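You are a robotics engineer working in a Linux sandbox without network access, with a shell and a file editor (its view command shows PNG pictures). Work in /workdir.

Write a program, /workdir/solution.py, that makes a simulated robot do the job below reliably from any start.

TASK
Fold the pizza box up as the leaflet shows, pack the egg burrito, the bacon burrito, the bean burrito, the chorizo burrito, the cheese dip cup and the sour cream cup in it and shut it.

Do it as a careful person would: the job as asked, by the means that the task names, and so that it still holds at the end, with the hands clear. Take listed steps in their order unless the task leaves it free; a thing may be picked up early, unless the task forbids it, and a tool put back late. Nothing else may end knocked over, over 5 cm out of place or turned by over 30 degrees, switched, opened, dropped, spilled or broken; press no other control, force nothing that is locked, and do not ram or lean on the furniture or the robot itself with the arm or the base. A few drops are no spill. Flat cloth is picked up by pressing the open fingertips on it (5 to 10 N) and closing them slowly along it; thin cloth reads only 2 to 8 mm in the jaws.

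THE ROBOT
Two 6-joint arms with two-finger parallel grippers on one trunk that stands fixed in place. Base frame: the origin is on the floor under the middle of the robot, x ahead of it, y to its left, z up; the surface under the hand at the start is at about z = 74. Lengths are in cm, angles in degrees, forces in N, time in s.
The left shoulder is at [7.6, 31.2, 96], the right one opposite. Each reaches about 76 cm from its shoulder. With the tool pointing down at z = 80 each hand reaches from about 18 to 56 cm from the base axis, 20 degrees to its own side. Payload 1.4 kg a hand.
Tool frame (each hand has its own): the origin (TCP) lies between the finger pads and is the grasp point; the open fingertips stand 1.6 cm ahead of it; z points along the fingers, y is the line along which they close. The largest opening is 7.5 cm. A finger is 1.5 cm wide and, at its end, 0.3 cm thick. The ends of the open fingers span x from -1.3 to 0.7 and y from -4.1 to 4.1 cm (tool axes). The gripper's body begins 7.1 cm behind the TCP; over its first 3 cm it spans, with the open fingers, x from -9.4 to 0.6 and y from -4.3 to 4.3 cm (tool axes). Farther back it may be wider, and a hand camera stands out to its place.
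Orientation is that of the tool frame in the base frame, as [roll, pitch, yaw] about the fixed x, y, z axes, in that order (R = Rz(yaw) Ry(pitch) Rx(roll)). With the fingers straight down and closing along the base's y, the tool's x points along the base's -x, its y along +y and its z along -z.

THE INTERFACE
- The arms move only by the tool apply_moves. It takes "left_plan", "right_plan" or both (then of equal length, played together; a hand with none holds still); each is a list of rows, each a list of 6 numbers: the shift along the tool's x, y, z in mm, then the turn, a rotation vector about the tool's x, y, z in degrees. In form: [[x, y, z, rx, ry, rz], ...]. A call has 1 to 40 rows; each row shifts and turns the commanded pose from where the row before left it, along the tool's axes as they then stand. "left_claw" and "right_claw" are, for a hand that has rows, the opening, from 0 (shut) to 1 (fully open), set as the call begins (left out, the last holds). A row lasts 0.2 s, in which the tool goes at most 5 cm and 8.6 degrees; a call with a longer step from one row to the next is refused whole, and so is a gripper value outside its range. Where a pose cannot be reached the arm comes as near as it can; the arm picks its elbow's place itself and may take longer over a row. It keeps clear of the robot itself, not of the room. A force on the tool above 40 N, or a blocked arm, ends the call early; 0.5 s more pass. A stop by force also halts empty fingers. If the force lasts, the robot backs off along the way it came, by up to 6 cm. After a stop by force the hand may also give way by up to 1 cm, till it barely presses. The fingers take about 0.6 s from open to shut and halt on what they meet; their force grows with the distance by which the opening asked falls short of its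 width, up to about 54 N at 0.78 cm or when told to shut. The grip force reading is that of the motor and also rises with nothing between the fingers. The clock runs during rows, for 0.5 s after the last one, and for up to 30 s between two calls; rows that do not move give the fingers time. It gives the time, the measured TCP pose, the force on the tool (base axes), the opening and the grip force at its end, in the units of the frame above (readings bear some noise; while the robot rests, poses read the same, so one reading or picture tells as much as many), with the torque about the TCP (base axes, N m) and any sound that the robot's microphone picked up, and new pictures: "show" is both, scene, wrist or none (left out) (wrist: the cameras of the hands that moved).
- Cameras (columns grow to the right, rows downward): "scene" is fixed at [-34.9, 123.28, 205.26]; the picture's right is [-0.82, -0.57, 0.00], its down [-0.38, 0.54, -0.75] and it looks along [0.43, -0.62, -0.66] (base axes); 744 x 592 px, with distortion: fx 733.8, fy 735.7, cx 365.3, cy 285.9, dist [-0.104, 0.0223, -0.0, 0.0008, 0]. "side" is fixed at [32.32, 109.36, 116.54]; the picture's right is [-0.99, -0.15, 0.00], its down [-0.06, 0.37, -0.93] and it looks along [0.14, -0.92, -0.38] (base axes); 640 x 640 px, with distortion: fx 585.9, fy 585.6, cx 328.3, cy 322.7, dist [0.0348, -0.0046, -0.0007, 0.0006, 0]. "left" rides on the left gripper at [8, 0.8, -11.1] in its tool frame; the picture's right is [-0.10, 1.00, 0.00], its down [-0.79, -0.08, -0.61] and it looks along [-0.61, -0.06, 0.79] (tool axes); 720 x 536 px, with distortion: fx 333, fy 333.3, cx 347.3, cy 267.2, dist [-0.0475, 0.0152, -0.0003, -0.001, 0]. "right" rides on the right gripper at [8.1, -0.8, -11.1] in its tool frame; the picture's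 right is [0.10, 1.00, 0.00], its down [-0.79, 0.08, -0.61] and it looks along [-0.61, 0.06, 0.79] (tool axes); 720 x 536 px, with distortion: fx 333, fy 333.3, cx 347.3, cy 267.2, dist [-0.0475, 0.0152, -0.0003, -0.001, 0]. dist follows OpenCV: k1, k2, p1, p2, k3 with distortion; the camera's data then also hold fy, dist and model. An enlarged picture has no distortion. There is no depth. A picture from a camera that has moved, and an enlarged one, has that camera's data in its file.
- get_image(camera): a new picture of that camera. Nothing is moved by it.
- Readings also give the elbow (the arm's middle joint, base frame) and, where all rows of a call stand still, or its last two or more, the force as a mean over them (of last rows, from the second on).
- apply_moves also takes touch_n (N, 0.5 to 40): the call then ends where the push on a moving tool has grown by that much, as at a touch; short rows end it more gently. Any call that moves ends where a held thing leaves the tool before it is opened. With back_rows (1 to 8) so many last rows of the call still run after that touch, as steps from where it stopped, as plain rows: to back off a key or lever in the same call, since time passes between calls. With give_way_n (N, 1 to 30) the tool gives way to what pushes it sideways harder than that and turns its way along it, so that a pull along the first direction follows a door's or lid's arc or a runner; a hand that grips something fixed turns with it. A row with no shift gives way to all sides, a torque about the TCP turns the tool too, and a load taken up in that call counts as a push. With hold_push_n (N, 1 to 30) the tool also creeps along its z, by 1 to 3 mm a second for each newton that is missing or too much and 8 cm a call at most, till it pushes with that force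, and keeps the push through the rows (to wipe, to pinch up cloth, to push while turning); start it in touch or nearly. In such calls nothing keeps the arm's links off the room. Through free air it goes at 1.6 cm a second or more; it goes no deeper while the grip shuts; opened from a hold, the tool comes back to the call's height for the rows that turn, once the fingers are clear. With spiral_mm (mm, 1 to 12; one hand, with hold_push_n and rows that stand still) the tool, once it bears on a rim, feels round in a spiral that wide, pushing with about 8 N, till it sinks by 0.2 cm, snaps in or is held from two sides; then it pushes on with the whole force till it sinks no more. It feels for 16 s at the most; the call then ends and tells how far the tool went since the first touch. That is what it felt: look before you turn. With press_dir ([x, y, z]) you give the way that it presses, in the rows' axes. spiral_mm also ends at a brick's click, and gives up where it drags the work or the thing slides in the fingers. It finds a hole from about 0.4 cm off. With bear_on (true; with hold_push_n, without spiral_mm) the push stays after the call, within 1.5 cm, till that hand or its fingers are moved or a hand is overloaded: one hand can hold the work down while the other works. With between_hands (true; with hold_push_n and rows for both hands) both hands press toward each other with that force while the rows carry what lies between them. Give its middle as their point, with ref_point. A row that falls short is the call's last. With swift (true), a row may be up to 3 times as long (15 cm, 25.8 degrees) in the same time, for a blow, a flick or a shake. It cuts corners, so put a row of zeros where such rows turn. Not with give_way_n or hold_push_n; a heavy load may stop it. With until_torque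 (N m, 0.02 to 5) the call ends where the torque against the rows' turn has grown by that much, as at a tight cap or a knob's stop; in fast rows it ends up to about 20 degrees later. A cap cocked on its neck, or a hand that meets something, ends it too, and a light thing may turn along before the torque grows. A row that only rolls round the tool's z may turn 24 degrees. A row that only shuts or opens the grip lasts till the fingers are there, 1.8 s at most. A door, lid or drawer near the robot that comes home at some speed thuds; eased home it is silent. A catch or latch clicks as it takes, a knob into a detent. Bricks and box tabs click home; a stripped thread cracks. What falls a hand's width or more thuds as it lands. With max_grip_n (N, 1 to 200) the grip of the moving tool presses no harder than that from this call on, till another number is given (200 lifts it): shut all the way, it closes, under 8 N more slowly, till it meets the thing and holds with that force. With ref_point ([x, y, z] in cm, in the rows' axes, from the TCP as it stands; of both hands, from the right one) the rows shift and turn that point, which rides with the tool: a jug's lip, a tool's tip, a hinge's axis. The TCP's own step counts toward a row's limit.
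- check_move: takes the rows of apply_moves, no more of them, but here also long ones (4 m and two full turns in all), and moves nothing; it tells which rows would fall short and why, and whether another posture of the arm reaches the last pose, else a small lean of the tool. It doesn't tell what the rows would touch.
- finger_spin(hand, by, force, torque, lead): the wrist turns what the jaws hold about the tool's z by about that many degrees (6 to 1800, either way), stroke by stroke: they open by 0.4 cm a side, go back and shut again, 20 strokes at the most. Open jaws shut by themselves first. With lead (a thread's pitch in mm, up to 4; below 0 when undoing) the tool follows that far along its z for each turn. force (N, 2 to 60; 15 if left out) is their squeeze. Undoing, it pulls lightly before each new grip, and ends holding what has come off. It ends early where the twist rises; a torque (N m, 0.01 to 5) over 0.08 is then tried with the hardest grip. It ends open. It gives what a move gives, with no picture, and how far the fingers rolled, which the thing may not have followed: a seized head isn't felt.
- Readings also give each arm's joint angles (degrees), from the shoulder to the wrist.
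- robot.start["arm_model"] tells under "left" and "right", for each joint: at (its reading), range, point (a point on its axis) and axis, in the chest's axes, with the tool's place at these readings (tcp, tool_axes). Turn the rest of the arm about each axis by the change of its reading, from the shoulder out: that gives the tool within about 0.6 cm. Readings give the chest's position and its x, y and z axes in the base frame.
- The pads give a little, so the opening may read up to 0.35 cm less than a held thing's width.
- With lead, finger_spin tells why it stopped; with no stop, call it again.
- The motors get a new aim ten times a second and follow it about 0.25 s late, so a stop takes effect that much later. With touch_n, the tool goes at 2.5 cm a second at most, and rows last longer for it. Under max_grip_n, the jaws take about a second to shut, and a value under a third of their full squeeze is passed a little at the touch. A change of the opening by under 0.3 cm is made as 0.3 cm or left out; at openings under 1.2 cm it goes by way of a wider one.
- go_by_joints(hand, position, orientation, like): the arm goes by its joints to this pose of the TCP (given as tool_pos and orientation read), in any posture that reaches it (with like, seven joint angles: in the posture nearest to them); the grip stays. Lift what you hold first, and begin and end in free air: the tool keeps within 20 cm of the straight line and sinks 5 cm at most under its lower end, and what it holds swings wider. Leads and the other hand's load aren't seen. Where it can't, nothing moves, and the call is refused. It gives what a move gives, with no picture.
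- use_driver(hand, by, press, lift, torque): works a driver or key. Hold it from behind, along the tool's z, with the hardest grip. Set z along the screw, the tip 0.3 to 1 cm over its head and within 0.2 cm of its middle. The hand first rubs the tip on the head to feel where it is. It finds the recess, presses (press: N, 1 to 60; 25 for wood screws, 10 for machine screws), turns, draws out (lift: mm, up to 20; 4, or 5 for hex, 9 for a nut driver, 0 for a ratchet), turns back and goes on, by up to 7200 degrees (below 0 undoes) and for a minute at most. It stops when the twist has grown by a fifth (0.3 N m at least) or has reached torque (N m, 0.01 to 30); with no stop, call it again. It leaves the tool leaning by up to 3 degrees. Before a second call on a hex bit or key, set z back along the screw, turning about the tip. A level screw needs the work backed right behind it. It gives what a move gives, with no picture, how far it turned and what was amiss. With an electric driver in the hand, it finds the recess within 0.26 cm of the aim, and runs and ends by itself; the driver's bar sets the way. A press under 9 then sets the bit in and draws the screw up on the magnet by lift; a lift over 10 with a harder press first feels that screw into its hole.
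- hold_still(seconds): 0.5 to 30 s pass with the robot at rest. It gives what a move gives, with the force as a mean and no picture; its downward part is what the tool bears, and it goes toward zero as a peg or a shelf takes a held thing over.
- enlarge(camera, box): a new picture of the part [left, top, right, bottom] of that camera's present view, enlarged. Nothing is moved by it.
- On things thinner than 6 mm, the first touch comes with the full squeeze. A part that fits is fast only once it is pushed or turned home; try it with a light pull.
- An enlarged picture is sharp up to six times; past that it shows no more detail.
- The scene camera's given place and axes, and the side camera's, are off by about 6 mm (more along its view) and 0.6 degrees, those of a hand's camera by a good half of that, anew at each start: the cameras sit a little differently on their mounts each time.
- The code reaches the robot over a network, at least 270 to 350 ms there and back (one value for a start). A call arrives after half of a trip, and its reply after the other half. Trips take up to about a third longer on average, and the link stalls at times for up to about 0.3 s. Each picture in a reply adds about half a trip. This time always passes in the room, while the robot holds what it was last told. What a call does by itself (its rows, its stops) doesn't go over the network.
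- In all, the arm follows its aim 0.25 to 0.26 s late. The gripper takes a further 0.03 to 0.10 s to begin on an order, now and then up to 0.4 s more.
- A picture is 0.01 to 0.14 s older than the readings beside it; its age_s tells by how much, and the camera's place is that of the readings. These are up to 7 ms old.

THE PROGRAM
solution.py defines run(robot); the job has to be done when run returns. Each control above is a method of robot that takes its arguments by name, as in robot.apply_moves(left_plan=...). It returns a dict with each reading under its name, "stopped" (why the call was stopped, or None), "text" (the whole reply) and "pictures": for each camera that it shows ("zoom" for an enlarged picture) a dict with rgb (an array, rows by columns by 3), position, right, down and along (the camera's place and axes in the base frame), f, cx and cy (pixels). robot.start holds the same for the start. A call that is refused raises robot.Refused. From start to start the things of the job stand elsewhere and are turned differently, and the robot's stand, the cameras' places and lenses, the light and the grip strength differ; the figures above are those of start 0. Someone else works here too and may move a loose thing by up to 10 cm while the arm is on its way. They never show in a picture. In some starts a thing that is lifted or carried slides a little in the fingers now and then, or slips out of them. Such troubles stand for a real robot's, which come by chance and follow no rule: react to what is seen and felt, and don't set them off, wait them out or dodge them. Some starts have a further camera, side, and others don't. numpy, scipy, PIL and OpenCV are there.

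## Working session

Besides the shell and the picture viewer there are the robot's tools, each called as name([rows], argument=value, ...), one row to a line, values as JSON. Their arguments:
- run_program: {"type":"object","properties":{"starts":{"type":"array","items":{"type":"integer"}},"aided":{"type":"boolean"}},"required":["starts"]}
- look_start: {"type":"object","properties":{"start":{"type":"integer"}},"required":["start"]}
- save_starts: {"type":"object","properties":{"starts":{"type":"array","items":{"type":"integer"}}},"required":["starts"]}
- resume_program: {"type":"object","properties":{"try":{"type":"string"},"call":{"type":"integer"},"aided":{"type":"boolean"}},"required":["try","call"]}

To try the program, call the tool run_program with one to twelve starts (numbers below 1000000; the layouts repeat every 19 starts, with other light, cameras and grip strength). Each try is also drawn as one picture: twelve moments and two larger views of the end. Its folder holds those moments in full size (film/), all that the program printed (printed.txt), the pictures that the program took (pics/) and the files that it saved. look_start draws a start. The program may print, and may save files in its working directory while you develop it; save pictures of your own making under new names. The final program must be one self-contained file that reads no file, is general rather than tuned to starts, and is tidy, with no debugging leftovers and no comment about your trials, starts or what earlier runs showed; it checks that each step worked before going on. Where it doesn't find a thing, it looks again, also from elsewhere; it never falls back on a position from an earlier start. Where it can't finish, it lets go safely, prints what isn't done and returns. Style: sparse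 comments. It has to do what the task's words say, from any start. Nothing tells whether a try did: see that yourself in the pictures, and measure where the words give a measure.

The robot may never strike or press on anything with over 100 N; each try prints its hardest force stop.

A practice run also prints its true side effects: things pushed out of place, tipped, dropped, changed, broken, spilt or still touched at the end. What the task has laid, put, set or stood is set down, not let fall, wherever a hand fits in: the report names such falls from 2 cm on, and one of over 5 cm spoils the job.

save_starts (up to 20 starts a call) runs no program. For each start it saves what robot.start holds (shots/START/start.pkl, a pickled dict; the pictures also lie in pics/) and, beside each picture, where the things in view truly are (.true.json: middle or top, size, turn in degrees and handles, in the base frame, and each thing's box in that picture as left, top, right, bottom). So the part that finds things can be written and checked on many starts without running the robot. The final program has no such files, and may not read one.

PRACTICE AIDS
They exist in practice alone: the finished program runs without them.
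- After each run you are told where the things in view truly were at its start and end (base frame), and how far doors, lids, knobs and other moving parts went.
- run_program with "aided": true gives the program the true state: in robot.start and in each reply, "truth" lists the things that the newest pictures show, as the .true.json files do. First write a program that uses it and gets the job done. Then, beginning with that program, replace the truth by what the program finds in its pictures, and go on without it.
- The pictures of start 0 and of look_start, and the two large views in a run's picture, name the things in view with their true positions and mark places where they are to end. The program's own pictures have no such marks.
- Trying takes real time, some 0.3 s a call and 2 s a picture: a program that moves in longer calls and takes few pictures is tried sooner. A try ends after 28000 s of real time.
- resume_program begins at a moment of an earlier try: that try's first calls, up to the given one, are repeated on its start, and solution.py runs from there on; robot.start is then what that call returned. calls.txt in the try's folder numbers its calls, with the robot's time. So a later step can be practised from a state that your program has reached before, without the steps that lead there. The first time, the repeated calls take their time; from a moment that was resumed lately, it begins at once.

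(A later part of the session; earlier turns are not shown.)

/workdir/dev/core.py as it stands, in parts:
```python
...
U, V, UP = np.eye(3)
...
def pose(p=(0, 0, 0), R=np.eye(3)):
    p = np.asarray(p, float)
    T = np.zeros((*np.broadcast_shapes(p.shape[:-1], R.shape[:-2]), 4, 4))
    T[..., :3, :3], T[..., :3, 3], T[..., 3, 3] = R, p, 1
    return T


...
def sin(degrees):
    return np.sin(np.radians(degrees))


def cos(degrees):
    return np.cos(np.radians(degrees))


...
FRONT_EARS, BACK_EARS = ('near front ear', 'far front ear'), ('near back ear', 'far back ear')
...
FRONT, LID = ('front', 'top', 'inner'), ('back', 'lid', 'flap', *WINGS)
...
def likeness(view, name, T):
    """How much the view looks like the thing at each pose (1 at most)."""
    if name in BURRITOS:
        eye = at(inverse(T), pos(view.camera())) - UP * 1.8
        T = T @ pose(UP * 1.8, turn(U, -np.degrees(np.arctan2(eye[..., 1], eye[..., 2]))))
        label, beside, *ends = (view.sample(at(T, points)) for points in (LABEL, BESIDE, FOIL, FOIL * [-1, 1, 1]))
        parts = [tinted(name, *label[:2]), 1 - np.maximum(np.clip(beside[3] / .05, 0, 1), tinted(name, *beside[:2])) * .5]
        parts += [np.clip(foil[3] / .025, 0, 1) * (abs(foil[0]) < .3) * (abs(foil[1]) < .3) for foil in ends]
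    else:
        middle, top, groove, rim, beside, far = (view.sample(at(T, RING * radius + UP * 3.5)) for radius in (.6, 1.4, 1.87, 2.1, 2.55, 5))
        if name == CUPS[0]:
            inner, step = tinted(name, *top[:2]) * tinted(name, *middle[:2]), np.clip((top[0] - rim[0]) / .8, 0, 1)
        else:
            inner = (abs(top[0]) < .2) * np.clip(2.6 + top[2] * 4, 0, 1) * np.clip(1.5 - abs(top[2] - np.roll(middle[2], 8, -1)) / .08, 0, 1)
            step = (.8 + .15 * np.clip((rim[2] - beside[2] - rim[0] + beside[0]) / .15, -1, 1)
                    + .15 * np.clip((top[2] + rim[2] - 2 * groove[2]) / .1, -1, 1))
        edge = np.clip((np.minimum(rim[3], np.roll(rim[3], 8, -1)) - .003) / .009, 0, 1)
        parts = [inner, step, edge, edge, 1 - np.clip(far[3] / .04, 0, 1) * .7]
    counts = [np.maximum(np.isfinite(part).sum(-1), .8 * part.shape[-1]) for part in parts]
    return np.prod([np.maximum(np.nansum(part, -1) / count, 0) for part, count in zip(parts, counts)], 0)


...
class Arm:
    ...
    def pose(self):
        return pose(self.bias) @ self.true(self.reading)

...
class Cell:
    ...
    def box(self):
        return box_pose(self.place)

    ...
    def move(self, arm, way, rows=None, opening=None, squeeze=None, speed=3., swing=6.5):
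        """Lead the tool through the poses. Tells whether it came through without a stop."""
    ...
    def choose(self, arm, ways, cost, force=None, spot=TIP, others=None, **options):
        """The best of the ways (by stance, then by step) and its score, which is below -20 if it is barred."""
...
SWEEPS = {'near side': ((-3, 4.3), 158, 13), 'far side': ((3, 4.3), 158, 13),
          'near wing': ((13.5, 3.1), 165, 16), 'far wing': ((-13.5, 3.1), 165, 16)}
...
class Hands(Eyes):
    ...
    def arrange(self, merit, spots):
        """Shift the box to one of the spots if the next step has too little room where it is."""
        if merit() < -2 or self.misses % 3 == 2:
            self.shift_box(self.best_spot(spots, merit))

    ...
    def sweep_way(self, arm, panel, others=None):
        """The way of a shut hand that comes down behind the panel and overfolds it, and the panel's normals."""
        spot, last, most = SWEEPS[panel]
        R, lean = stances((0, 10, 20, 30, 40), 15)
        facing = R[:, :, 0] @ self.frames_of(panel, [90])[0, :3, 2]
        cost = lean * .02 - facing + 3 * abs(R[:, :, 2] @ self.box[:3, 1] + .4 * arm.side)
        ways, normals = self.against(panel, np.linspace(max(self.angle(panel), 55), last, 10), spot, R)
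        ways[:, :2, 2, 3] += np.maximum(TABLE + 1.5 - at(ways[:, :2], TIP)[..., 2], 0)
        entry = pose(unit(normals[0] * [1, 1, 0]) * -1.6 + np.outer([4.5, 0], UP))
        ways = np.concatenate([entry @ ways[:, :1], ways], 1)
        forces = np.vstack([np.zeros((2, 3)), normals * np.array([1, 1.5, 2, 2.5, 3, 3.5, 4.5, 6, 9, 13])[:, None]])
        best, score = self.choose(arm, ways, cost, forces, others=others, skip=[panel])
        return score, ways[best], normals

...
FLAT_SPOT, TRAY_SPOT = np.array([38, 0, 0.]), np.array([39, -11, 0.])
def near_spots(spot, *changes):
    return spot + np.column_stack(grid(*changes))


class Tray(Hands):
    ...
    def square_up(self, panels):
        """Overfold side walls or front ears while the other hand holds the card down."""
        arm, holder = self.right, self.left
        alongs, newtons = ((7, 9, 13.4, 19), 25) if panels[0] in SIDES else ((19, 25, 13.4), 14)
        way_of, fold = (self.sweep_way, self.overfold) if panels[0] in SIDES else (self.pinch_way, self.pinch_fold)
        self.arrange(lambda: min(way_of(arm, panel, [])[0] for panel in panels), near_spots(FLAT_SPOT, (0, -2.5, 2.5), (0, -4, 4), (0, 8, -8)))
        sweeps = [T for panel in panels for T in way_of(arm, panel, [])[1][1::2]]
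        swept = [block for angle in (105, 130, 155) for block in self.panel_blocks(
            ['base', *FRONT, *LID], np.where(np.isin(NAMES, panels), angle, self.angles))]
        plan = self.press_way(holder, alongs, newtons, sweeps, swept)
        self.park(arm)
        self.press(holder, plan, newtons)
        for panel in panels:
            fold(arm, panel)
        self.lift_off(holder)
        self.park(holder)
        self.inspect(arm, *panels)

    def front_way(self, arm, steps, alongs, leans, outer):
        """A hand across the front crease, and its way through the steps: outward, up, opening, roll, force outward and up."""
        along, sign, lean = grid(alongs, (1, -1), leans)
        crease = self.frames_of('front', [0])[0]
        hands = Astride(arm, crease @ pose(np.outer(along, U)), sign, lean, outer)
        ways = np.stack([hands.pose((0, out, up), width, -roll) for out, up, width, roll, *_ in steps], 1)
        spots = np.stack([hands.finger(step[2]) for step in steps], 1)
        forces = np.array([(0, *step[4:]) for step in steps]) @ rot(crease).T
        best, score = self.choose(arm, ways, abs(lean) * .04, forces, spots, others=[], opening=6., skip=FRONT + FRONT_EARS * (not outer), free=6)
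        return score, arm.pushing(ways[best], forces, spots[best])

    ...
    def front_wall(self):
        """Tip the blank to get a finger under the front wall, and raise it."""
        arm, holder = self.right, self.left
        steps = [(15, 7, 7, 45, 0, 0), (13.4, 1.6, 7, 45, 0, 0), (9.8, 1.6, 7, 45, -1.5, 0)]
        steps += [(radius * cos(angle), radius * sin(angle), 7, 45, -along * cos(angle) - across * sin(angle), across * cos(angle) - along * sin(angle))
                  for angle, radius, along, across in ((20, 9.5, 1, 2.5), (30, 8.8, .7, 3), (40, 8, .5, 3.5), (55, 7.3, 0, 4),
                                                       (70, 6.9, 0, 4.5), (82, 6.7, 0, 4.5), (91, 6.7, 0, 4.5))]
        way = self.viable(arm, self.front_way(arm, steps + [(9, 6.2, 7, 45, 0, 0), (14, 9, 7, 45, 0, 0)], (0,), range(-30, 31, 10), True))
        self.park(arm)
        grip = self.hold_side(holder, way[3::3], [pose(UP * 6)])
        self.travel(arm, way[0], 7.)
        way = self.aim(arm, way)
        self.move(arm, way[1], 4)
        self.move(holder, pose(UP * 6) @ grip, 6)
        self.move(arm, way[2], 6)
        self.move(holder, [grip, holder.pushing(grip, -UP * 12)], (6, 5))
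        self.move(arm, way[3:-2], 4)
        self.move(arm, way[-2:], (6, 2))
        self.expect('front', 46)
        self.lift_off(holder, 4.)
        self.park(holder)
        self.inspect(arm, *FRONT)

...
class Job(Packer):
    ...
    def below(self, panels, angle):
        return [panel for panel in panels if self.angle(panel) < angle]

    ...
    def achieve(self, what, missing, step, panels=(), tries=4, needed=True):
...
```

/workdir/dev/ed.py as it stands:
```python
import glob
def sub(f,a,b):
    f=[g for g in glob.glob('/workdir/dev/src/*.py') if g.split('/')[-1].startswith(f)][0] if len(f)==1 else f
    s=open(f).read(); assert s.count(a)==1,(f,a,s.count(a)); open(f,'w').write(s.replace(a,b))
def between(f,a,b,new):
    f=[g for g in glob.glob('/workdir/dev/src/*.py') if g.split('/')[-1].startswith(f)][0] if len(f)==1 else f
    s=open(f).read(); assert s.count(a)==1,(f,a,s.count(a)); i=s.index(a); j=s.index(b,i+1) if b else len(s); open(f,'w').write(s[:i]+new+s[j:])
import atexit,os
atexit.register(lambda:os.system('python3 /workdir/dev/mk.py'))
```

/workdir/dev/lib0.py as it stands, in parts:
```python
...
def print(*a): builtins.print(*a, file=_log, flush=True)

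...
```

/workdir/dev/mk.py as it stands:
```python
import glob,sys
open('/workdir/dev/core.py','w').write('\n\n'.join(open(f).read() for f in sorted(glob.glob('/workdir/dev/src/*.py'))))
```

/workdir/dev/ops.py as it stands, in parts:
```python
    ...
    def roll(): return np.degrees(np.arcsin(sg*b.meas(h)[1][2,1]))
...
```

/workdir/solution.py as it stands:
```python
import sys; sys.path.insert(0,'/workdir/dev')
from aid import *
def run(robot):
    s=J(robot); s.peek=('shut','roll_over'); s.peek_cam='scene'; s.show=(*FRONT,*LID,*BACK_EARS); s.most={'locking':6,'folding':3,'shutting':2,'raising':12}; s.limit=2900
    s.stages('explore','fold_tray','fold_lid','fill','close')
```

```bash
cd /workdir; sed -n 1500,1800p dev/core.py
```

```text
        self.inspect(arm, *FRONT)

    def pull_front(self):
        """Raise a front wall that has fallen flat, by its inner wall."""
        arm, holder = self.right, self.left
        rims = at(self.frames_of('front', np.linspace(self.angle('front'), 100, 7)), V * 5.5)
        moves = pose(rims - rims[0])
        plan = self.wall_way(arm, ['inner'], (0,), moves, [])
        self.park(arm)
        self.press(holder, self.press_way(holder, (13.4, 19, 25), 20, list(self.viable(arm, plan))), 20)
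        self.move(arm, arm.pushing(moves @ self.grip_wall(arm, plan), self.box[:3, 1] * 4), 4)
        self.move(arm, moves[2] @ plan[1][1], 4)
        self.lift_off(arm, 5., 8.)
        for panel, angle in zip(FRONT, (44, 25, 20)):
            self.expect(panel, angle)
        self.lift_off(holder)
        self.park(holder)
        self.inspect(arm, *FRONT)

    def over_steps(self):
        """Steps for the inner finger that stands the front wall up and rolls the inner wall over into the tray."""
        def step(front, fold, newtons):
            out, up = 5.8 * cos(front) + 4.6 * cos(front + fold), 5.8 * sin(front) + 4.6 * sin(front + fold)
            return (out - .3, up, np.interp(fold, (105, 150), (6.6, 4.5)), 15 - max(fold - 90, 0) * .15,
                    -newtons * sin(front + fold), newtons * cos(front + fold))

        front, fold = self.angle('front'), min(self.angle('top') + self.angle('inner'), 90)
        steps = [step(*x) for x in zip(np.linspace(front - 16, 88, 4), [fold] * 4, (0, 1, 2, 3))]
        steps += [step(90, angle, 4.7) for angle in np.linspace(fold + 15, 150, 9)]
        return [(steps[0][0] + 2, steps[0][1] + 5, *steps[0][2:]), *steps]

    def roll_way(self, arm):
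        return self.front_way(arm, self.over_steps() + [(-.8, 2.2, .9, 0, 0, 0)], (5.5,), (24,), False)

    def roll_over(self, arm):
        """Roll the inner wall down into the tray. Gives the pose for pinching it on."""
        for _ in range(5):
            way = self.viable(arm, self.roll_way(arm))
            self.travel(arm, way[0], 6.6)
            way = self.aim(arm, way)
            for part, opening in ((slice(1, -4), 6.6), (slice(-4, -2), 5.6), (slice(-2, -1), 4.5)):
                self.move(arm, way[part], 3, opening)
            _, v, height = at(inverse(self.box) @ arm.pose, TIP)
            if v < -12.2:
                raise Failed('the inner wall slipped past the finger')
            if height < 4.9:
                return way[-1]
            # While its creases are stiff it lands on the ears; they get out of its way once the wall has sprung back.
            self.move(arm, pose(np.outer((0, -2, -11), self.box[:3, 1]) + np.outer((0, 7 - height, 7.5 - height), UP)) @ arm.pose, (3, 3, 8))
            for panel, angle in zip(FRONT, (54, 35, np.interp(height, (4.9, 5.8), (48, 14)))):
                self.expect(panel, angle)
        raise Failed('the inner wall does not go down')

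    def lock_front(self):
        """Roll the inner wall over the ears, pinch it on, and press its tabs into their slots with the heel of the hand."""
        arm, holder = self.right, self.left
        self.arrange(lambda: self.roll_way(arm)[0], near_spots(FLAT_SPOT, (0, -2.5, 2.5), (0, -4), (0, 8, -8)))
        way = self.viable(arm, self.roll_way(arm))
        self.park(arm)
        self.press(holder, self.press_way(holder, (13.4, 19, 25), 20, list(way[4::3])), 20)
        pinch, self.clicks = self.roll_over(arm), 0
        seat = pose(UP * (TABLE + 5.7 - at(pinch, HEEL)[2])) @ pinch
        for most in (23, 26, 28):
            with suppress(Failed):
                self.move(arm, pinch, 8, 0, 25)
                self.move(arm, pinch, 5, .75, 200)
                for newtons, squeeze in ((8, 20), (16, 16), (most, 12)):
                    self.move(arm, arm.within(arm.pushing(seat, -UP * newtons, HEEL)), 5, .75, squeeze)
                self.set_grip(arm, 2.)
            if self.clicks > 1:
                break
        self.lift_off(arm, 4.)
        for panel in FRONT:
            self.expect(panel, 90)
        self.lift_off(holder)
        self.park(holder)
        self.inspect(arm, *FRONT)


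# ---------------------------------------------------------------- folding the lid


class Lid(Tray):
    """The leaflet's steps for the back wall, the lid, its wings and its flap."""

    @property
    def slope(self):
        return self.angle('back') + self.angle('lid')

    def bring(self, spots, merit):
        """Take the front wall, unless it is held already, and bear down on it where merit(the holder's poses) is best."""
        holder = self.right
        if not .3 < holder.opening < 2:
            self.park(self.left)
            self.grip_wall(holder, self.wall_way(holder, ['front'], (2, 0, 4, -3), (), []))
        for _ in range(2):
            grip = inverse(self.box) @ holder.pose
            spot = self.best_spot(spots, lambda: min(1.5, merit([self.box @ grip]), 10 * self.own_room(holder, self.box @ grip, 1., [])[0]))
            self.carry(holder, spot, 8)
            self.inspect(self.left, *(('back',) if self.slope > 4 else BACK_EARS))
            if merit(None) > -20:
                break

    def squeeze_way(self, arm, ear, others=None):
        """The way of an open hand that runs along the side wall and takes the ear with it."""
        side = -1 if ear == BACK_EARS[0] else 1
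        points = np.array([(side * (10.15 - inward), v, z) for inward, v, z in ((.5, 13.8, 9), (.5, 13.8, 2.7), (.5, 8.2, 2.7), (.3, 7.3, 2.7))])
        heading, lean = grid((-90, 90), range(-28, 29, 7))
        R = upright(heading) @ turn(V, lean)
        edges = spin(R[:, None], SHUT_FINGERS * [1, 0, 1] - TIP)
        lead = np.where(edges[..., 2] < 2.8, edges[..., 1], 0).min(1)
        ways = self.box @ touch(points - lead[:, None, None] * V, R[:, None])
        best, score = self.choose(arm, ways, abs(lean) * .05, others=others, opening=7., skip=[ear, PANELS[ear][0]])
        return score, ways[best]

    def squeeze_ear(self, arm, ear):
        """Press a folded back ear nearly flat against its side wall, so that it springs back clear of the back wall."""
        way = self.viable(arm, self.squeeze_way(arm, ear))
        self.travel(arm, way[0], 7.)
        way = self.aim(arm, way)
        self.move(arm, way[1], 4)
        pushes = arm.pushing(way[2:4], self.box[:3, 1] * -1.5)
        self.move(arm, pushes[0], 8)
        self.move(arm, pushes[1], 4, 4.5)
        self.move(arm, way[3], 6, 1.2)
        self.move(arm, way[[3, 2, 1]], (3, 2, 4), 7.)
        self.move(arm, way[0], 3)
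        self.expect(ear, 88)

    def back_ear(self, ear):
        arm = self.left
        spots = np.vstack([self.spot, near_spots(FLAT_SPOT, (0, -2.5, 2.5), (0, 4, -4, 7), (0, 8, -8))])
        self.bring(spots, lambda held: min(way(arm, ear, held)[0] for way in (self.pinch_way, self.squeeze_way)))
        if self.angle(ear) < 60:
            self.pinch_fold(arm, ear)
        self.squeeze_ear(arm, ear)
        self.inspect(arm, ear)

    def lid_way(self, slopes, radius):
        """Ways of a shut hand that pushes the lid from behind, while the lid stands at these slopes."""
        slopes = np.array(slopes, float)
        angles = np.tile(self.angles, (len(slopes), 1))
        angles[:, NAMES.index('back')] = np.minimum(slopes * .85, 90)
        angles[:, NAMES.index('lid')] = slopes - angles[:, NAMES.index('back')]
        frames = self.box @ panel_frames(angles)[:, NAMES.index('lid')]
        u, swing, roll, least = grid((0, -4, 4), range(-45, 46, 15), range(0, 360, 15), (25, 35, 45))
        drop = np.clip(slopes - 90, least[:, None], 55)
        R = rot(self.box) @ turn(UP, swing[:, None]) @ turn(U, drop - 90) @ turn(UP, roll[:, None]) @ DOWN
        ways = touch(at(frames, u[:, None, None] * U + np.multiply.outer(radius, V) - UP * .5), R)
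        return ways, abs(swing) * .015 + abs(u) * .1 + least * .02 + 2 * abs(R[:, 0, 2, 0]), frames[:, :3, 2]

    def raise_way(self, arm):
        ways, cost, normals = self.lid_way(np.linspace(12, 95, 7), 22.5 if self.angle('flap') < 20 else 18.3)
        ways = np.concatenate([pose(self.box[:3, 1] * 7 + UP) @ ways[:, :1], ways], 1)
        best, score = self.choose(arm, ways, cost, others=[], skip=LID)
        return score, ways[best], normals

    def raise_lid(self):
        """Tip the box to get a finger under the lid, and stand the back wall up with it."""
        arm, holder = self.left, self.right
        self.bring(near_spots(TRAY_SPOT, (0, -2.5, 2.5), (0, -3, 3), (0, 8)), lambda held: self.raise_way(arm)[0])
        *plan, normals = self.raise_way(arm)
        way, grip = self.viable(arm, plan), holder.pose
        tilted = self.box @ pose(V * -10.8, turn(U, 16 - min(self.slope, 8))) @ pose(V * 10.8) @ inverse(self.box) @ grip
        self.travel(arm, way[0], 0)
        self.move(holder, [grip, blend(grip, tilted, .5), tilted], 4)
        self.move(arm, way[1], 6)
        self.move(holder, [blend(grip, tilted, .5), grip, holder.pushing(grip, -UP * 8)], 4)
        self.move(arm, arm.pushing(way[2:], normals[1:]), 3)
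        self.move(arm, way[-2::-1], 2)
        self.expect('back', 18)
        self.expect('lid', 2)
        self.inspect(arm, 'back')

    def lid_edge(self, panel):
        """Crease a wing or the flap while the other hand holds the front wall."""
        arm = self.left
        self.bring(near_spots(TRAY_SPOT, (0, -3, 3), (0, -4), (0, -4, 4, -8, 8, -12, 12)), lambda held: self.pinch_way(arm, panel, held)[0])
        self.pinch_fold(arm, panel)
        self.inspect(arm, panel)

    def rocked(self, degrees):
        """The box's place once the tray has tipped back about its rear crease."""
        tipped = self.box @ pose(V * 10.66, turn(U, -degrees)) @ pose(V * -10.66)
        return np.array([*pos(tipped), self.place[3] - degrees, *self.place[4:]])

    def lid_press_way(self, holder, wings):
        """The way of a shut hand that presses the lid flat on the table, clear of the hand at the wings."""
        place = self.place
        frames = np.array([box_pose(self.rocked(self.slope * share)) for share in np.linspace(0, 1, 5)])
        frames = frames @ panel_frames(self.angles)[NAMES.index('lid')]
        self.place = self.rocked(self.slope)
        sweeps = [self.sweep_way(self.other(holder), wing, []) for wing in wings]
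        R, lean = stances((0, 12, 24, 36, 45))
        u, s = grid((0, -2, 2), (9, 6, 3))
        spots = at(frames, np.column_stack([u, s, u * 0 + .2])[:, None])
        spots = np.concatenate([spots[:, :1] + UP * 4, spots], 1)
        ways = touch(spots[:, None], R[:, None]).reshape(-1, 6, 4, 4)
        best, score = self.choose(holder, ways[:, [0, -1]], (lean * .02 + (9 - s[:, None]) * .2).ravel(), np.outer([0, -22], UP),
                                  others=[T for sweep in sweeps for T in sweep[1][1::3]], skip=['lid'])
        self.place = place
        return min(score, *(sweep[0] for sweep in sweeps)), ways[best]

    def square_wings(self, wings):
        arm, holder = self.left, self.right
        if self.lid_press_way(holder, wings)[0] < -2:
            wings = wings[:1]
        self.arrange(lambda: self.lid_press_way(holder, wings)[0], near_spots(TRAY_SPOT, (0, -2, 2, -4), (0, 3), (0, 6, -6, 12)))
        way = self.viable(holder, self.lid_press_way(holder, wings))
        self.park(arm)
        self.travel(holder, way[0], 0)
        self.move(holder, [*way[1:], holder.pushing(way[-1], -UP * 22)], 3)
        self.place = self.rocked(self.slope)
        for wing in wings:
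            self.overfold(arm, wing)
        self.park(arm)
        self.move(holder, way[::-1], 2)
        self.place = place_of(self.rocked(self.place[3])[[0, 1, 5]])
        self.park(holder)
        self.inspect(arm, 'back', *WINGS)

    def tuck_way(self):
        """Ways of a shut hand whose flat side pushes the flap's edge in behind the front wall."""
        u, swing, lean = grid((0, 3, -3, 5, -5), (0, -12, 12), range(-30, 31, 10))
        R = rot(self.box) @ turn(V, lean) @ upright(90 + swing)
        points = u[:, None, None] * U + [(0, -17, 12), (0, -14, 8.4), (0, -12.3, 7.9), (0, -11.2, 7.3), (0, -10.1, 7.), (0, -9.3, 6.9)]
        return touch(at(self.box, points), R[:, None], (.55, 0, 1.6)), abs(u) * .1 + abs(swing) * .05 + abs(lean) * .03

    def tuck_flap(self, arm, way):
        """Push the flap in; a finger that the front wall stops comes again higher up."""
        inward = self.box[:3, 1]
        for higher in (0, .7, 1.4):
            self.settle(arm, pose(UP * higher) @ way[1])
            self.move(arm, arm.pushing(pose(UP * higher) @ way[2:], np.outer((.5, 2, 3.5, 5), inward)), 5)
            if (pos(way[-1]) - pos(arm.pose)) @ inward < .2:
                return

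    def press_rim(self, arm, tuck):
        """Press the front wall's top home, inner edge first, since holding the box by it draws its tabs up."""
        rim = touch(at(tuck[-2], TIP) + self.box[:3, 1] * 1.1 - UP * 1.2, turn(self.box[:3, 0], -6) @ rot(tuck[-2]))
        self.settle(arm, pose(UP * 1.2) @ rim)
        self.move(arm, arm.pushing(np.array([rim] * 3), np.outer((-8, -25, 0), UP)), 5)
        self.move(arm, tuck[0], 3)

    def shut(self):
        """Swing the lid over with one hand, tuck the flap in with the other, and press the lid and the front wall home."""
        arm, tucker = self.left, self.right
        self.park(arm)
        self.inspect(tucker)
        slopes = np.array([22, 35, 50, 70, 90, 110, 130, 150, 158, 170, 180.])
        slopes = np.r_[max(self.slope - 7 - self.slope / 10, 4), np.maximum(slopes, min(self.slope, 150))]
        radii = np.interp(slopes, (22, 50, 90, 130, 150), (18.3, 17.5, 15, 11, 10))
        tucks, cost = self.tuck_way()
        tuck = tucks[self.pick_way(tucker, tucks, cost, skip=NAMES, others=[])]
        ways, cost, normals = self.lid_way(slopes, radii)
        ways = np.concatenate([pose(self.box[:3, 1] * 6 + UP * 2) @ ways[:, :1], ways], 1)
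        apart = self.own_room(arm, ways[:, -3:], 0, [tuck[-1]])[0].min(1)
        way = ways[self.pick_way(arm, ways, cost - np.minimum(apart, 1) * 3, others=[], skip=LID)]
        loaded = arm.pushing(way[1:], normals * (22 / radii)[:, None])
        self.park(tucker)
        self.travel(arm, way[0], 0)
        self.move(arm, way[1], 6)
        self.move(arm, loaded[1:9], 3)
        self.expect('back', 90)
        self.expect('lid', 60)
        self.travel(tucker, tuck[0], 0)
        self.move(arm, loaded[9], 3)
        self.tuck_flap(tucker, tuck)
        self.move(arm, arm.pushing(way[[11, 11, 12]], normals[[10, 10, 11]] * np.array([[6], [9], [9]])), 6)
        self.move(tucker, pose(UP * .8 - self.box[:3, 1] * .3) @ tuck[-2], 3)
        self.move(arm, arm.pushing(way[-1], normals[-1] * 15), 4)
        self.move(tucker, tuck[0], 3)
        self.lift_off(arm)
        self.expect('lid', 90)
        self.expect('flap', 90)
        self.park(arm)
        self.press_rim(tucker, tuck)
        self.inspect(tucker, 'lid', 'flap')


# ---------------------------------------------------------------- the food

# Where each thing goes in the box frame.
BERTHS = dict(zip(BURRITOS + CUPS, [(-2.9, 7.6), (-2.9, 3.), (-2.9, -1.6), (-2.9, -6.2), (5.8, 6.), (5.8, -.8)]))


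def grasps(name):
    """Tool poses for taking and for setting down a thing that stands at the origin, and what speaks against each."""
    if name in BURRITOS:
        heading, pitch, roll = grid((0, 180), range(-54, 55, 6), range(-48, 49, 6))
    else:
        heading, pitch, roll = grid(range(0, 360, 10), range(-55, 56, 5), (0, -9, 9, -17, 17))
    R = turn(UP, heading) @ turn(U, roll) @ turn(V, pitch) @ DOWN
    middle = UP * (1.8 if name in BURRITOS else 2.4)
    depth = np.minimum(.8, (1.65 - 2 * sin(abs(roll))) / cos(roll)) if name in BURRITOS else 1 / cos(pitch)
    spot = TIP - np.outer(depth, UP)
    level = turn(UP, heading) @ turn(V, pitch) @ DOWN
    return touch(middle, R, spot), touch(middle, level, spot), (pitch / 30) ** 2 + (roll / (20 if name in BURRITOS else 8)) ** 2


def core_of(name):
```

```bash
cd /workdir; sed -n 1800,2052p dev/core.py
```

```text
def core_of(name):
    """The middles of balls that fill the thing."""
    return np.outer((-3.5, 0, 3.5) if name in BURRITOS else (0,), U) + UP * 1.9


def graded(room, cost):
    return np.minimum(room, 1.5) - cost + np.where(room < 0, room * 10 - 30, 0)


class Packer(Lid):
    """Moving the food."""

    def taking(self, arm, name, spot):
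        """The score of each grasp for taking the thing up at the spot."""
        holds, _, cost = grasps(name)
        grips = flat(*spot) @ holds
        ways = np.stack([grips @ pose(UP * -7), grips, pose(UP * 3) @ grips], 1)
        return graded(self.room(arm, ways, 6., skip=[name], free=0, others=[]).min(1), cost)

    def ease(self, name):
        return max(self.taking(arm, name, self.items[name]).max() for arm in self.arms)

    def setting(self, arm, name, rests, berth):
        """The score of each of the tool's poses for setting the thing down."""
        ways = pose(np.outer([8, .9] if berth else [4, 0], UP)) @ rests[:, None]
        skip = [name, *(self.packed if berth else ())]
        return graded(self.room(arm, ways, 4.7 if berth else 6., skip=skip, free=6 * berth, others=[]).min(1), 0)

    def transfer_plan(self, name, spots, berth):
        """The best hand, grasp, spot and last pose for moving the thing; earlier spots are preferred."""
        (holds, rests, _), plans = grasps(name), []
        for arm in self.arms:
            taking = self.taking(arm, name, self.items[name])
            few = np.argsort(-taking)[:400]
            for i, spot in enumerate(spots if taking.max() > -60 else ()):
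                for extra in (0, 180) if name in BURRITOS else range(0, 360, 45):
                    ends = flat(*spot + UP * extra) @ rests[few]
                    scores = taking[few] + self.setting(arm, name, ends, berth) - i * .1
                    plans.append((scores.max(), arm, holds[few[scores.argmax()]], spot, ends[scores.argmax()]))
        score, arm, *plan = max(plans, key=lambda one: one[0], default=(-99, self.right))
        return arm, *self.viable(arm, (score, plan))

    def recheck(self, arm, name):
        """Look at the thing from the hand that is about to take it."""
        view, known = self.view(arm), self.items[name]
        spot, like = find_item(view, name, known, 12, self.leaflet)
        change = np.array([*(spot - known)[:2], (spot[2] - known[2] + 90) % 180 - 90])
        line = unit(pos(view.camera()) - (*known[:2], TABLE + 3))
        if line[2] < .7 and like < (.3 if self.misses < 2 else .6):
            return
        if like < .3 or norm(change / [1, 1, 8]) > 3:
            self.seek(name)
            raise Failed(f'the {name} has moved')
        if line[2] < .7:
            # A grazing view tells little about the distance.
            along = unit(line * [1, 1, 0])
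            change -= along * (change @ along) * (1 - line[2] ** 2)
        self.items[name] = known + change

    def take(self, arm, name, hold):
        """Grip the thing. A hand that is rolled sets its lower finger on the table and slides it up to the thing."""
        self.travel(arm, flat(*self.items[name]) @ hold @ pose(UP * -7), 7.)
        arm.bias = np.zeros(3)
        self.recheck(arm, name)
        grip = flat(*self.items[name]) @ hold
        rolled = abs(grip[2, 1]) > .3
        across = grip[:3, 1] * np.sign(grip[2, 1]) * rolled
        outward = unit(across * [1, 1, 0])
        above = pose(across * 1.5 - outward * 1.8) @ grip @ pose(UP * -3.5)
        self.move(arm, above @ pose(UP * -.5), opening=7. if rolled else 6.2)
        self.settle(arm, above)
        self.move(arm, arm.goal @ pose(UP * 3.5), 6)
        if rolled:
            self.move(arm, pose(outward * 2.4) @ arm.goal, 6)
            self.move(arm, arm.pushing(pose(outward * .6) @ grip, -UP * 1.5), 5, 5.)
        self.move(arm, arm.goal, 9, 0, 5.5)
        arm.load = np.column_stack([at(inverse(hold), core_of(name)), np.full(len(core_of(name)), 2.2)])

    def deliver(self, arm, end, berth):
        """Lift the held thing and lower it at its end pose. Tells whether it got there."""
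        with suppress(Failed):
            if self.move(arm, pose(UP * 3.5 - arm.pose[:3, 2] * [5, 5, 0]) @ arm.pose, 6) and arm.opening > 3:
                self.travel(arm, pose(UP * (8 if berth else 3)) @ end)
                self.settle(arm, pose(UP * (3.9 if berth else 3.1)) @ (self.aim(arm, end) if berth else end))
                return arm.opening > 3 and self.move(arm, pose(UP * -3) @ arm.goal, 5)
        return False

    def transfer(self, name, spots, berth=False):
        if self.ease(name) < .5:
            self.seek(name)
        arm, hold, spot, end = self.transfer_plan(name, spots, berth)
        self.park(self.other(arm))
        self.take(arm, name, hold)
        source = self.items.pop(name)
        done = self.deliver(arm, end, berth)
        if not done and arm.opening > 3:
            self.deliver(arm, flat(*source) @ hold, False)
        arm.load, self.items[name] = None, spot if done else np.array([*pos(arm.pose)[:2], source[2]])
        self.set_grip(arm, arm.opening + .7 if done and berth else 6.2)
        self.move(arm, pose(UP * 7) @ arm.goal, 4)
        if not done:
            self.seek(name)
            raise Failed(f'the {name} did not get to its place')
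        return arm

    def work_blocks(self):
        """Where the card and the hands go while the box is folded."""
        blocks = [(flat(*spot) @ pose(V * 9.5), np.array([18, 33.5, 9])) for spot in np.linspace(self.spot, FLAT_SPOT, 4)]
        return blocks + [(flat(38, 9, 0), np.array([22, 39, 9]))]

    def in_the_way(self):
        return [name for name, spot in self.items.items()
                if min(block_gap(at(flat(*spot), core_of(name)), 2.2, block) for block in self.work_blocks()) < 0]

    def set_aside(self, name, blocks):
        """Move the thing to a free part of the table within easy reach, outside the blocks."""
        side = 1 if self.items[name][1] > 8 else -1
        spots = np.column_stack(grid(range(24, 60, 2), np.arange(20, 64, 2) * side, range(0, 180, 30 if name in BURRITOS else 180)))
        cores = at(flat(*spots.T)[:, None], core_of(name))
        gap = np.min([block_gap(cores, 2.2, block) for block in [self.leaflet, *self.item_blocks([name])]], 0)
        outside = np.min([block_gap(cores, 2.2, block) for block in blocks], 0)
        x, y, _ = np.moveaxis(at(flat(*spots.T)[:, None], RING * 7.5) - GROUND[0, 0], -1, 0).round().astype(int)
        cost = (np.maximum(abs(norm(spots[:, :2] - (6, 30 * side)) - 40) - 5, 0) * .2 + norm(spots[:, :2] - self.items[name][:2]) * .04
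                + np.maximum(4.5 - gap, 0) * 3 + np.maximum(1.5 - outside, 0) * 4
                + np.maximum(12 - self.bare[x, y].sum(1), 0) ** 2 * .5 + 100 * (gap < 1))
        self.transfer(name, spots[np.argsort(cost)[:12:2]])

    def clear_one(self):
        self.set_aside(max(self.in_the_way(), key=self.ease), self.work_blocks())

    def berth(self, name):
        return np.array([*at(self.box, np.array([*BERTHS[name], 0]))[:2], self.place[5]])

    def pack(self, name):
        """Put the thing in its berth; one that is hard to reach is first fetched nearer and taken anew."""
        if self.ease(name) < -1:
            self.set_aside(name, [(self.box @ pose(V * 9.5), np.array([15, 27, 9]))])
        arm = self.transfer(name, [self.berth(name)], True)
        if find_item(self.view(arm), name, self.items[name], 2.5, self.leaflet)[1] < .1:
            self.seek(name)
        if norm((self.items[name] - self.berth(name))[:2]) < 2.5:
            self.packed.append(name)


# ---------------------------------------------------------------- the job

class Job(Packer):
    """The steps in their order, each tried again until it is seen to have worked."""

    def below(self, panels, angle):
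        return [panel for panel in panels if self.angle(panel) < angle]

    def let_go(self):
        """Both hands off the work; one that the other is in the way of gets a second turn."""
        low = [arm for arm in sorted(self.arms, key=lambda one: -pos(one.pose)[2]) if pos(arm.pose)[2] < TABLE + 14]
        for arm in low * 2:
            with suppress(Failed):
                if arm in low:
                    self.lift_off(arm, 4.5 if .08 < arm.opening < 4.5 else None)
                    low.remove(arm)
        if self.place is not None:
            self.place = place_of(self.spot)
        for arm in self.arms:
            self.park(arm)

    def achieve(self, what, missing, step, panels=(), tries=4, needed=True):
        upset, before = False, None
        for attempt in range(tries + 1):
            try:
                if upset:
                    self.let_go()
                    self.inspect(self.right, *panels)
                upset, lack = False, missing()
                self.misses, before = (self.misses + 1) * (lack == before), lack
                if not lack:
                    return
                if attempt < tries:
                    step()
            except Failed as trouble:
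                print(f'{what}: {trouble}')
                upset = True
        self.misses = 0
        if needed:
            raise Failed(f'{what} did not work')

    def go_to(self, spot):
        def best():
            return self.best_spot(near_spots(spot, (0, -2, 2, -4), (0, -3, 3), (0, 6, -6, 12)), lambda: 0)

        self.achieve('moving the box', lambda: norm((best() - self.spot) / [1, 1, 2]) > 2.5, lambda: self.shift_box(best()), needed=False)

    def square(self, what, panels, least, needed=True):
        self.achieve(what, lambda: self.below(panels, least), lambda: self.square_up(self.below(panels, least)), panels, 2 + 2 * needed, needed)

    def front_step(self):
        """What the front wall needs next."""
        front, fold = self.angle('front'), self.angle('top') + self.angle('inner')
        if front < (24 if fold > 50 else 28):
            return self.pull_front if fold > 50 else self.front_wall
        return self.lock_front if front < 78 or front + fold < 245 else None

    def back_wall(self):
        """A back wall that did not come up has met an ear."""
        for ear in BACK_EARS if self.misses else ():
            self.back_ear(ear)
        self.raise_lid()

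    def fold_tray(self):
        self.achieve('clearing the table', self.in_the_way, self.clear_one, tries=12, needed=False)
        self.achieve('raising the side walls', lambda: self.below(SIDES, 50), self.side_wall, SIDES, 24)
        self.go_to(FLAT_SPOT)
        self.square('squaring the side walls', SIDES, 79, False)
        self.square('folding the front ears', FRONT_EARS, 66)
        self.achieve('locking the front wall', self.front_step, lambda: self.front_step()(), FRONT, 9)
        self.firm = SIDES + FRONT_EARS + FRONT
        for panel in self.firm:
            self.expect(panel, 90)

    def fold_lid(self):
        for ear in BACK_EARS:
            self.achieve(f'folding the {ear}', lambda: self.below([ear], 81), lambda: self.back_ear(ear), [ear])
        self.achieve('raising the back wall', lambda: self.slope < 15, self.back_wall, ['back'])
        for panel in (*WINGS, 'flap'):
            self.achieve(f'folding the {panel}', lambda: self.below([panel], 30), lambda: self.lid_edge(panel), [panel])
        self.bring(near_spots(TRAY_SPOT, (0, -2, 2), (0, -3, 3), (0, 6, -6)), lambda held: 0)
        self.let_go()
        self.achieve('squaring the wings', lambda: self.below(WINGS, 82), lambda: self.square_wings(self.below(WINGS, 82)), WINGS, 6, False)
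        self.achieve('raising the back wall', lambda: self.slope < 9, self.raise_lid, ['back'])
        self.let_go()

    def fill(self):
        self.go_to(TRAY_SPOT)
        for name in SIZES:
            self.achieve(f'packing the {name}', lambda: name not in self.packed, lambda: self.pack(name), tries=6)

    def close(self):
        self.achieve('shutting the box', lambda: self.slope < 172, self.shut, ['lid'])

    def work(self):
        stages = {'finding the things': self.explore, 'folding the tray': self.fold_tray, 'folding the lid': self.fold_lid,
                  'packing the food': self.fill, 'shutting the box': self.close}
        try:
            for name, stage in list(stages.items()):
                stage()
                del stages[name]
        except (Failed, self.robot.Refused) as trouble:
            print(f'Stopped: {trouble}. Not done: {", ".join(stages)}.')
        with suppress(Failed, self.robot.Refused):
            self.let_go()


def run(robot):
    Job(robot).work()
```

```bash
cd /workdir; dev/py - <<'EOF'
from ed import *
sub('6',"spot, last, most = SWEEPS[panel]","spot, last, _ = SWEEPS[panel]")
sub('2',"""            inner = (abs(top[0]) < .2) * np.clip(2.6 + top[2] * 4, 0, 1) * np.clip(1.5 - abs(top[2] - np.roll(middle[2], 8, -1)) / .08, 0, 1)
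""","""            even = np.clip(1.5 - abs(top[2] - np.roll(middle[2], 8, -1)) / .08, 0, 1)
            inner = (abs(top[0]) < .2) * np.clip(2.6 + top[2] * 4, 0, 1) * even
""")
sub('7',"""        self.arrange(lambda: min(way_of(arm, panel, [])[0] for panel in panels), near_spots(FLAT_SPOT, (0, -2.5, 2.5), (0, -4, 4), (0, 8, -8)))
""","""        spots = near_spots(FLAT_SPOT, (0, -2.5, 2.5), (0, -4, 4), (0, 8, -8))
        self.arrange(lambda: min(way_of(arm, panel, [])[0] for panel in panels), spots)
""")
sub('7',"""        best, score = self.choose(arm, ways, abs(lean) * .04, forces, spots, others=[], opening=6., skip=FRONT + FRONT_EARS * (not outer), free=6)
""","""        skip = FRONT + FRONT_EARS * (not outer)
        best, score = self.choose(arm, ways, abs(lean) * .04, forces, spots, others=[], opening=6., skip=skip, free=6)
""")
sub('7',"""        steps += [(radius * cos(angle), radius * sin(angle), 7, 45, -along * cos(angle) - across * sin(angle), across * cos(angle) - along * sin(angle))
""","""        steps += [(radius * cos(angle), radius * sin(angle), 7, 45,
                   -along * cos(angle) - across * sin(angle), across * cos(angle) - along * sin(angle))
""")
sub('7',"""            self.move(arm, pose(np.outer((0, -2, -11), self.box[:3, 1]) + np.outer((0, 7 - height, 7.5 - height), UP)) @ arm.pose, (3, 3, 8))
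""","""            retreat = np.outer((0, -2, -11), self.box[:3, 1]) + np.outer((0, 7 - height, 7.5 - height), UP)
            self.move(arm, pose(retreat) @ arm.pose, (3, 3, 8))
""")
sub('8',"""        points = np.array([(side * (10.15 - inward), v, z) for inward, v, z in ((.5, 13.8, 9), (.5, 13.8, 2.7), (.5, 8.2, 2.7), (.3, 7.3, 2.7))])
""","""        points = np.array([(9.65, 13.8, 9), (9.65, 13.8, 2.7), (9.65, 8.2, 2.7), (9.85, 7.3, 2.7)]) * [side, 1, 1]
""")
sub('z',"""        self.achieve(what, lambda: self.below(panels, least), lambda: self.square_up(self.below(panels, least)), panels, 2 + 2 * needed, needed)
""","""        self.achieve(what, lambda: self.below(panels, least), lambda: self.square_up(self.below(panels, least)),
                     panels, 2 + 2 * needed, needed)
""")
EOF
python3 dev/lint.py; cp dev/core.py solution.py; python3 -c "import solution; print('ok')"; grep -n "truth\|open(\|/workdir" solution.py
```

```text
unused arg raise_lid held
unused arg fold_lid held
ok
```

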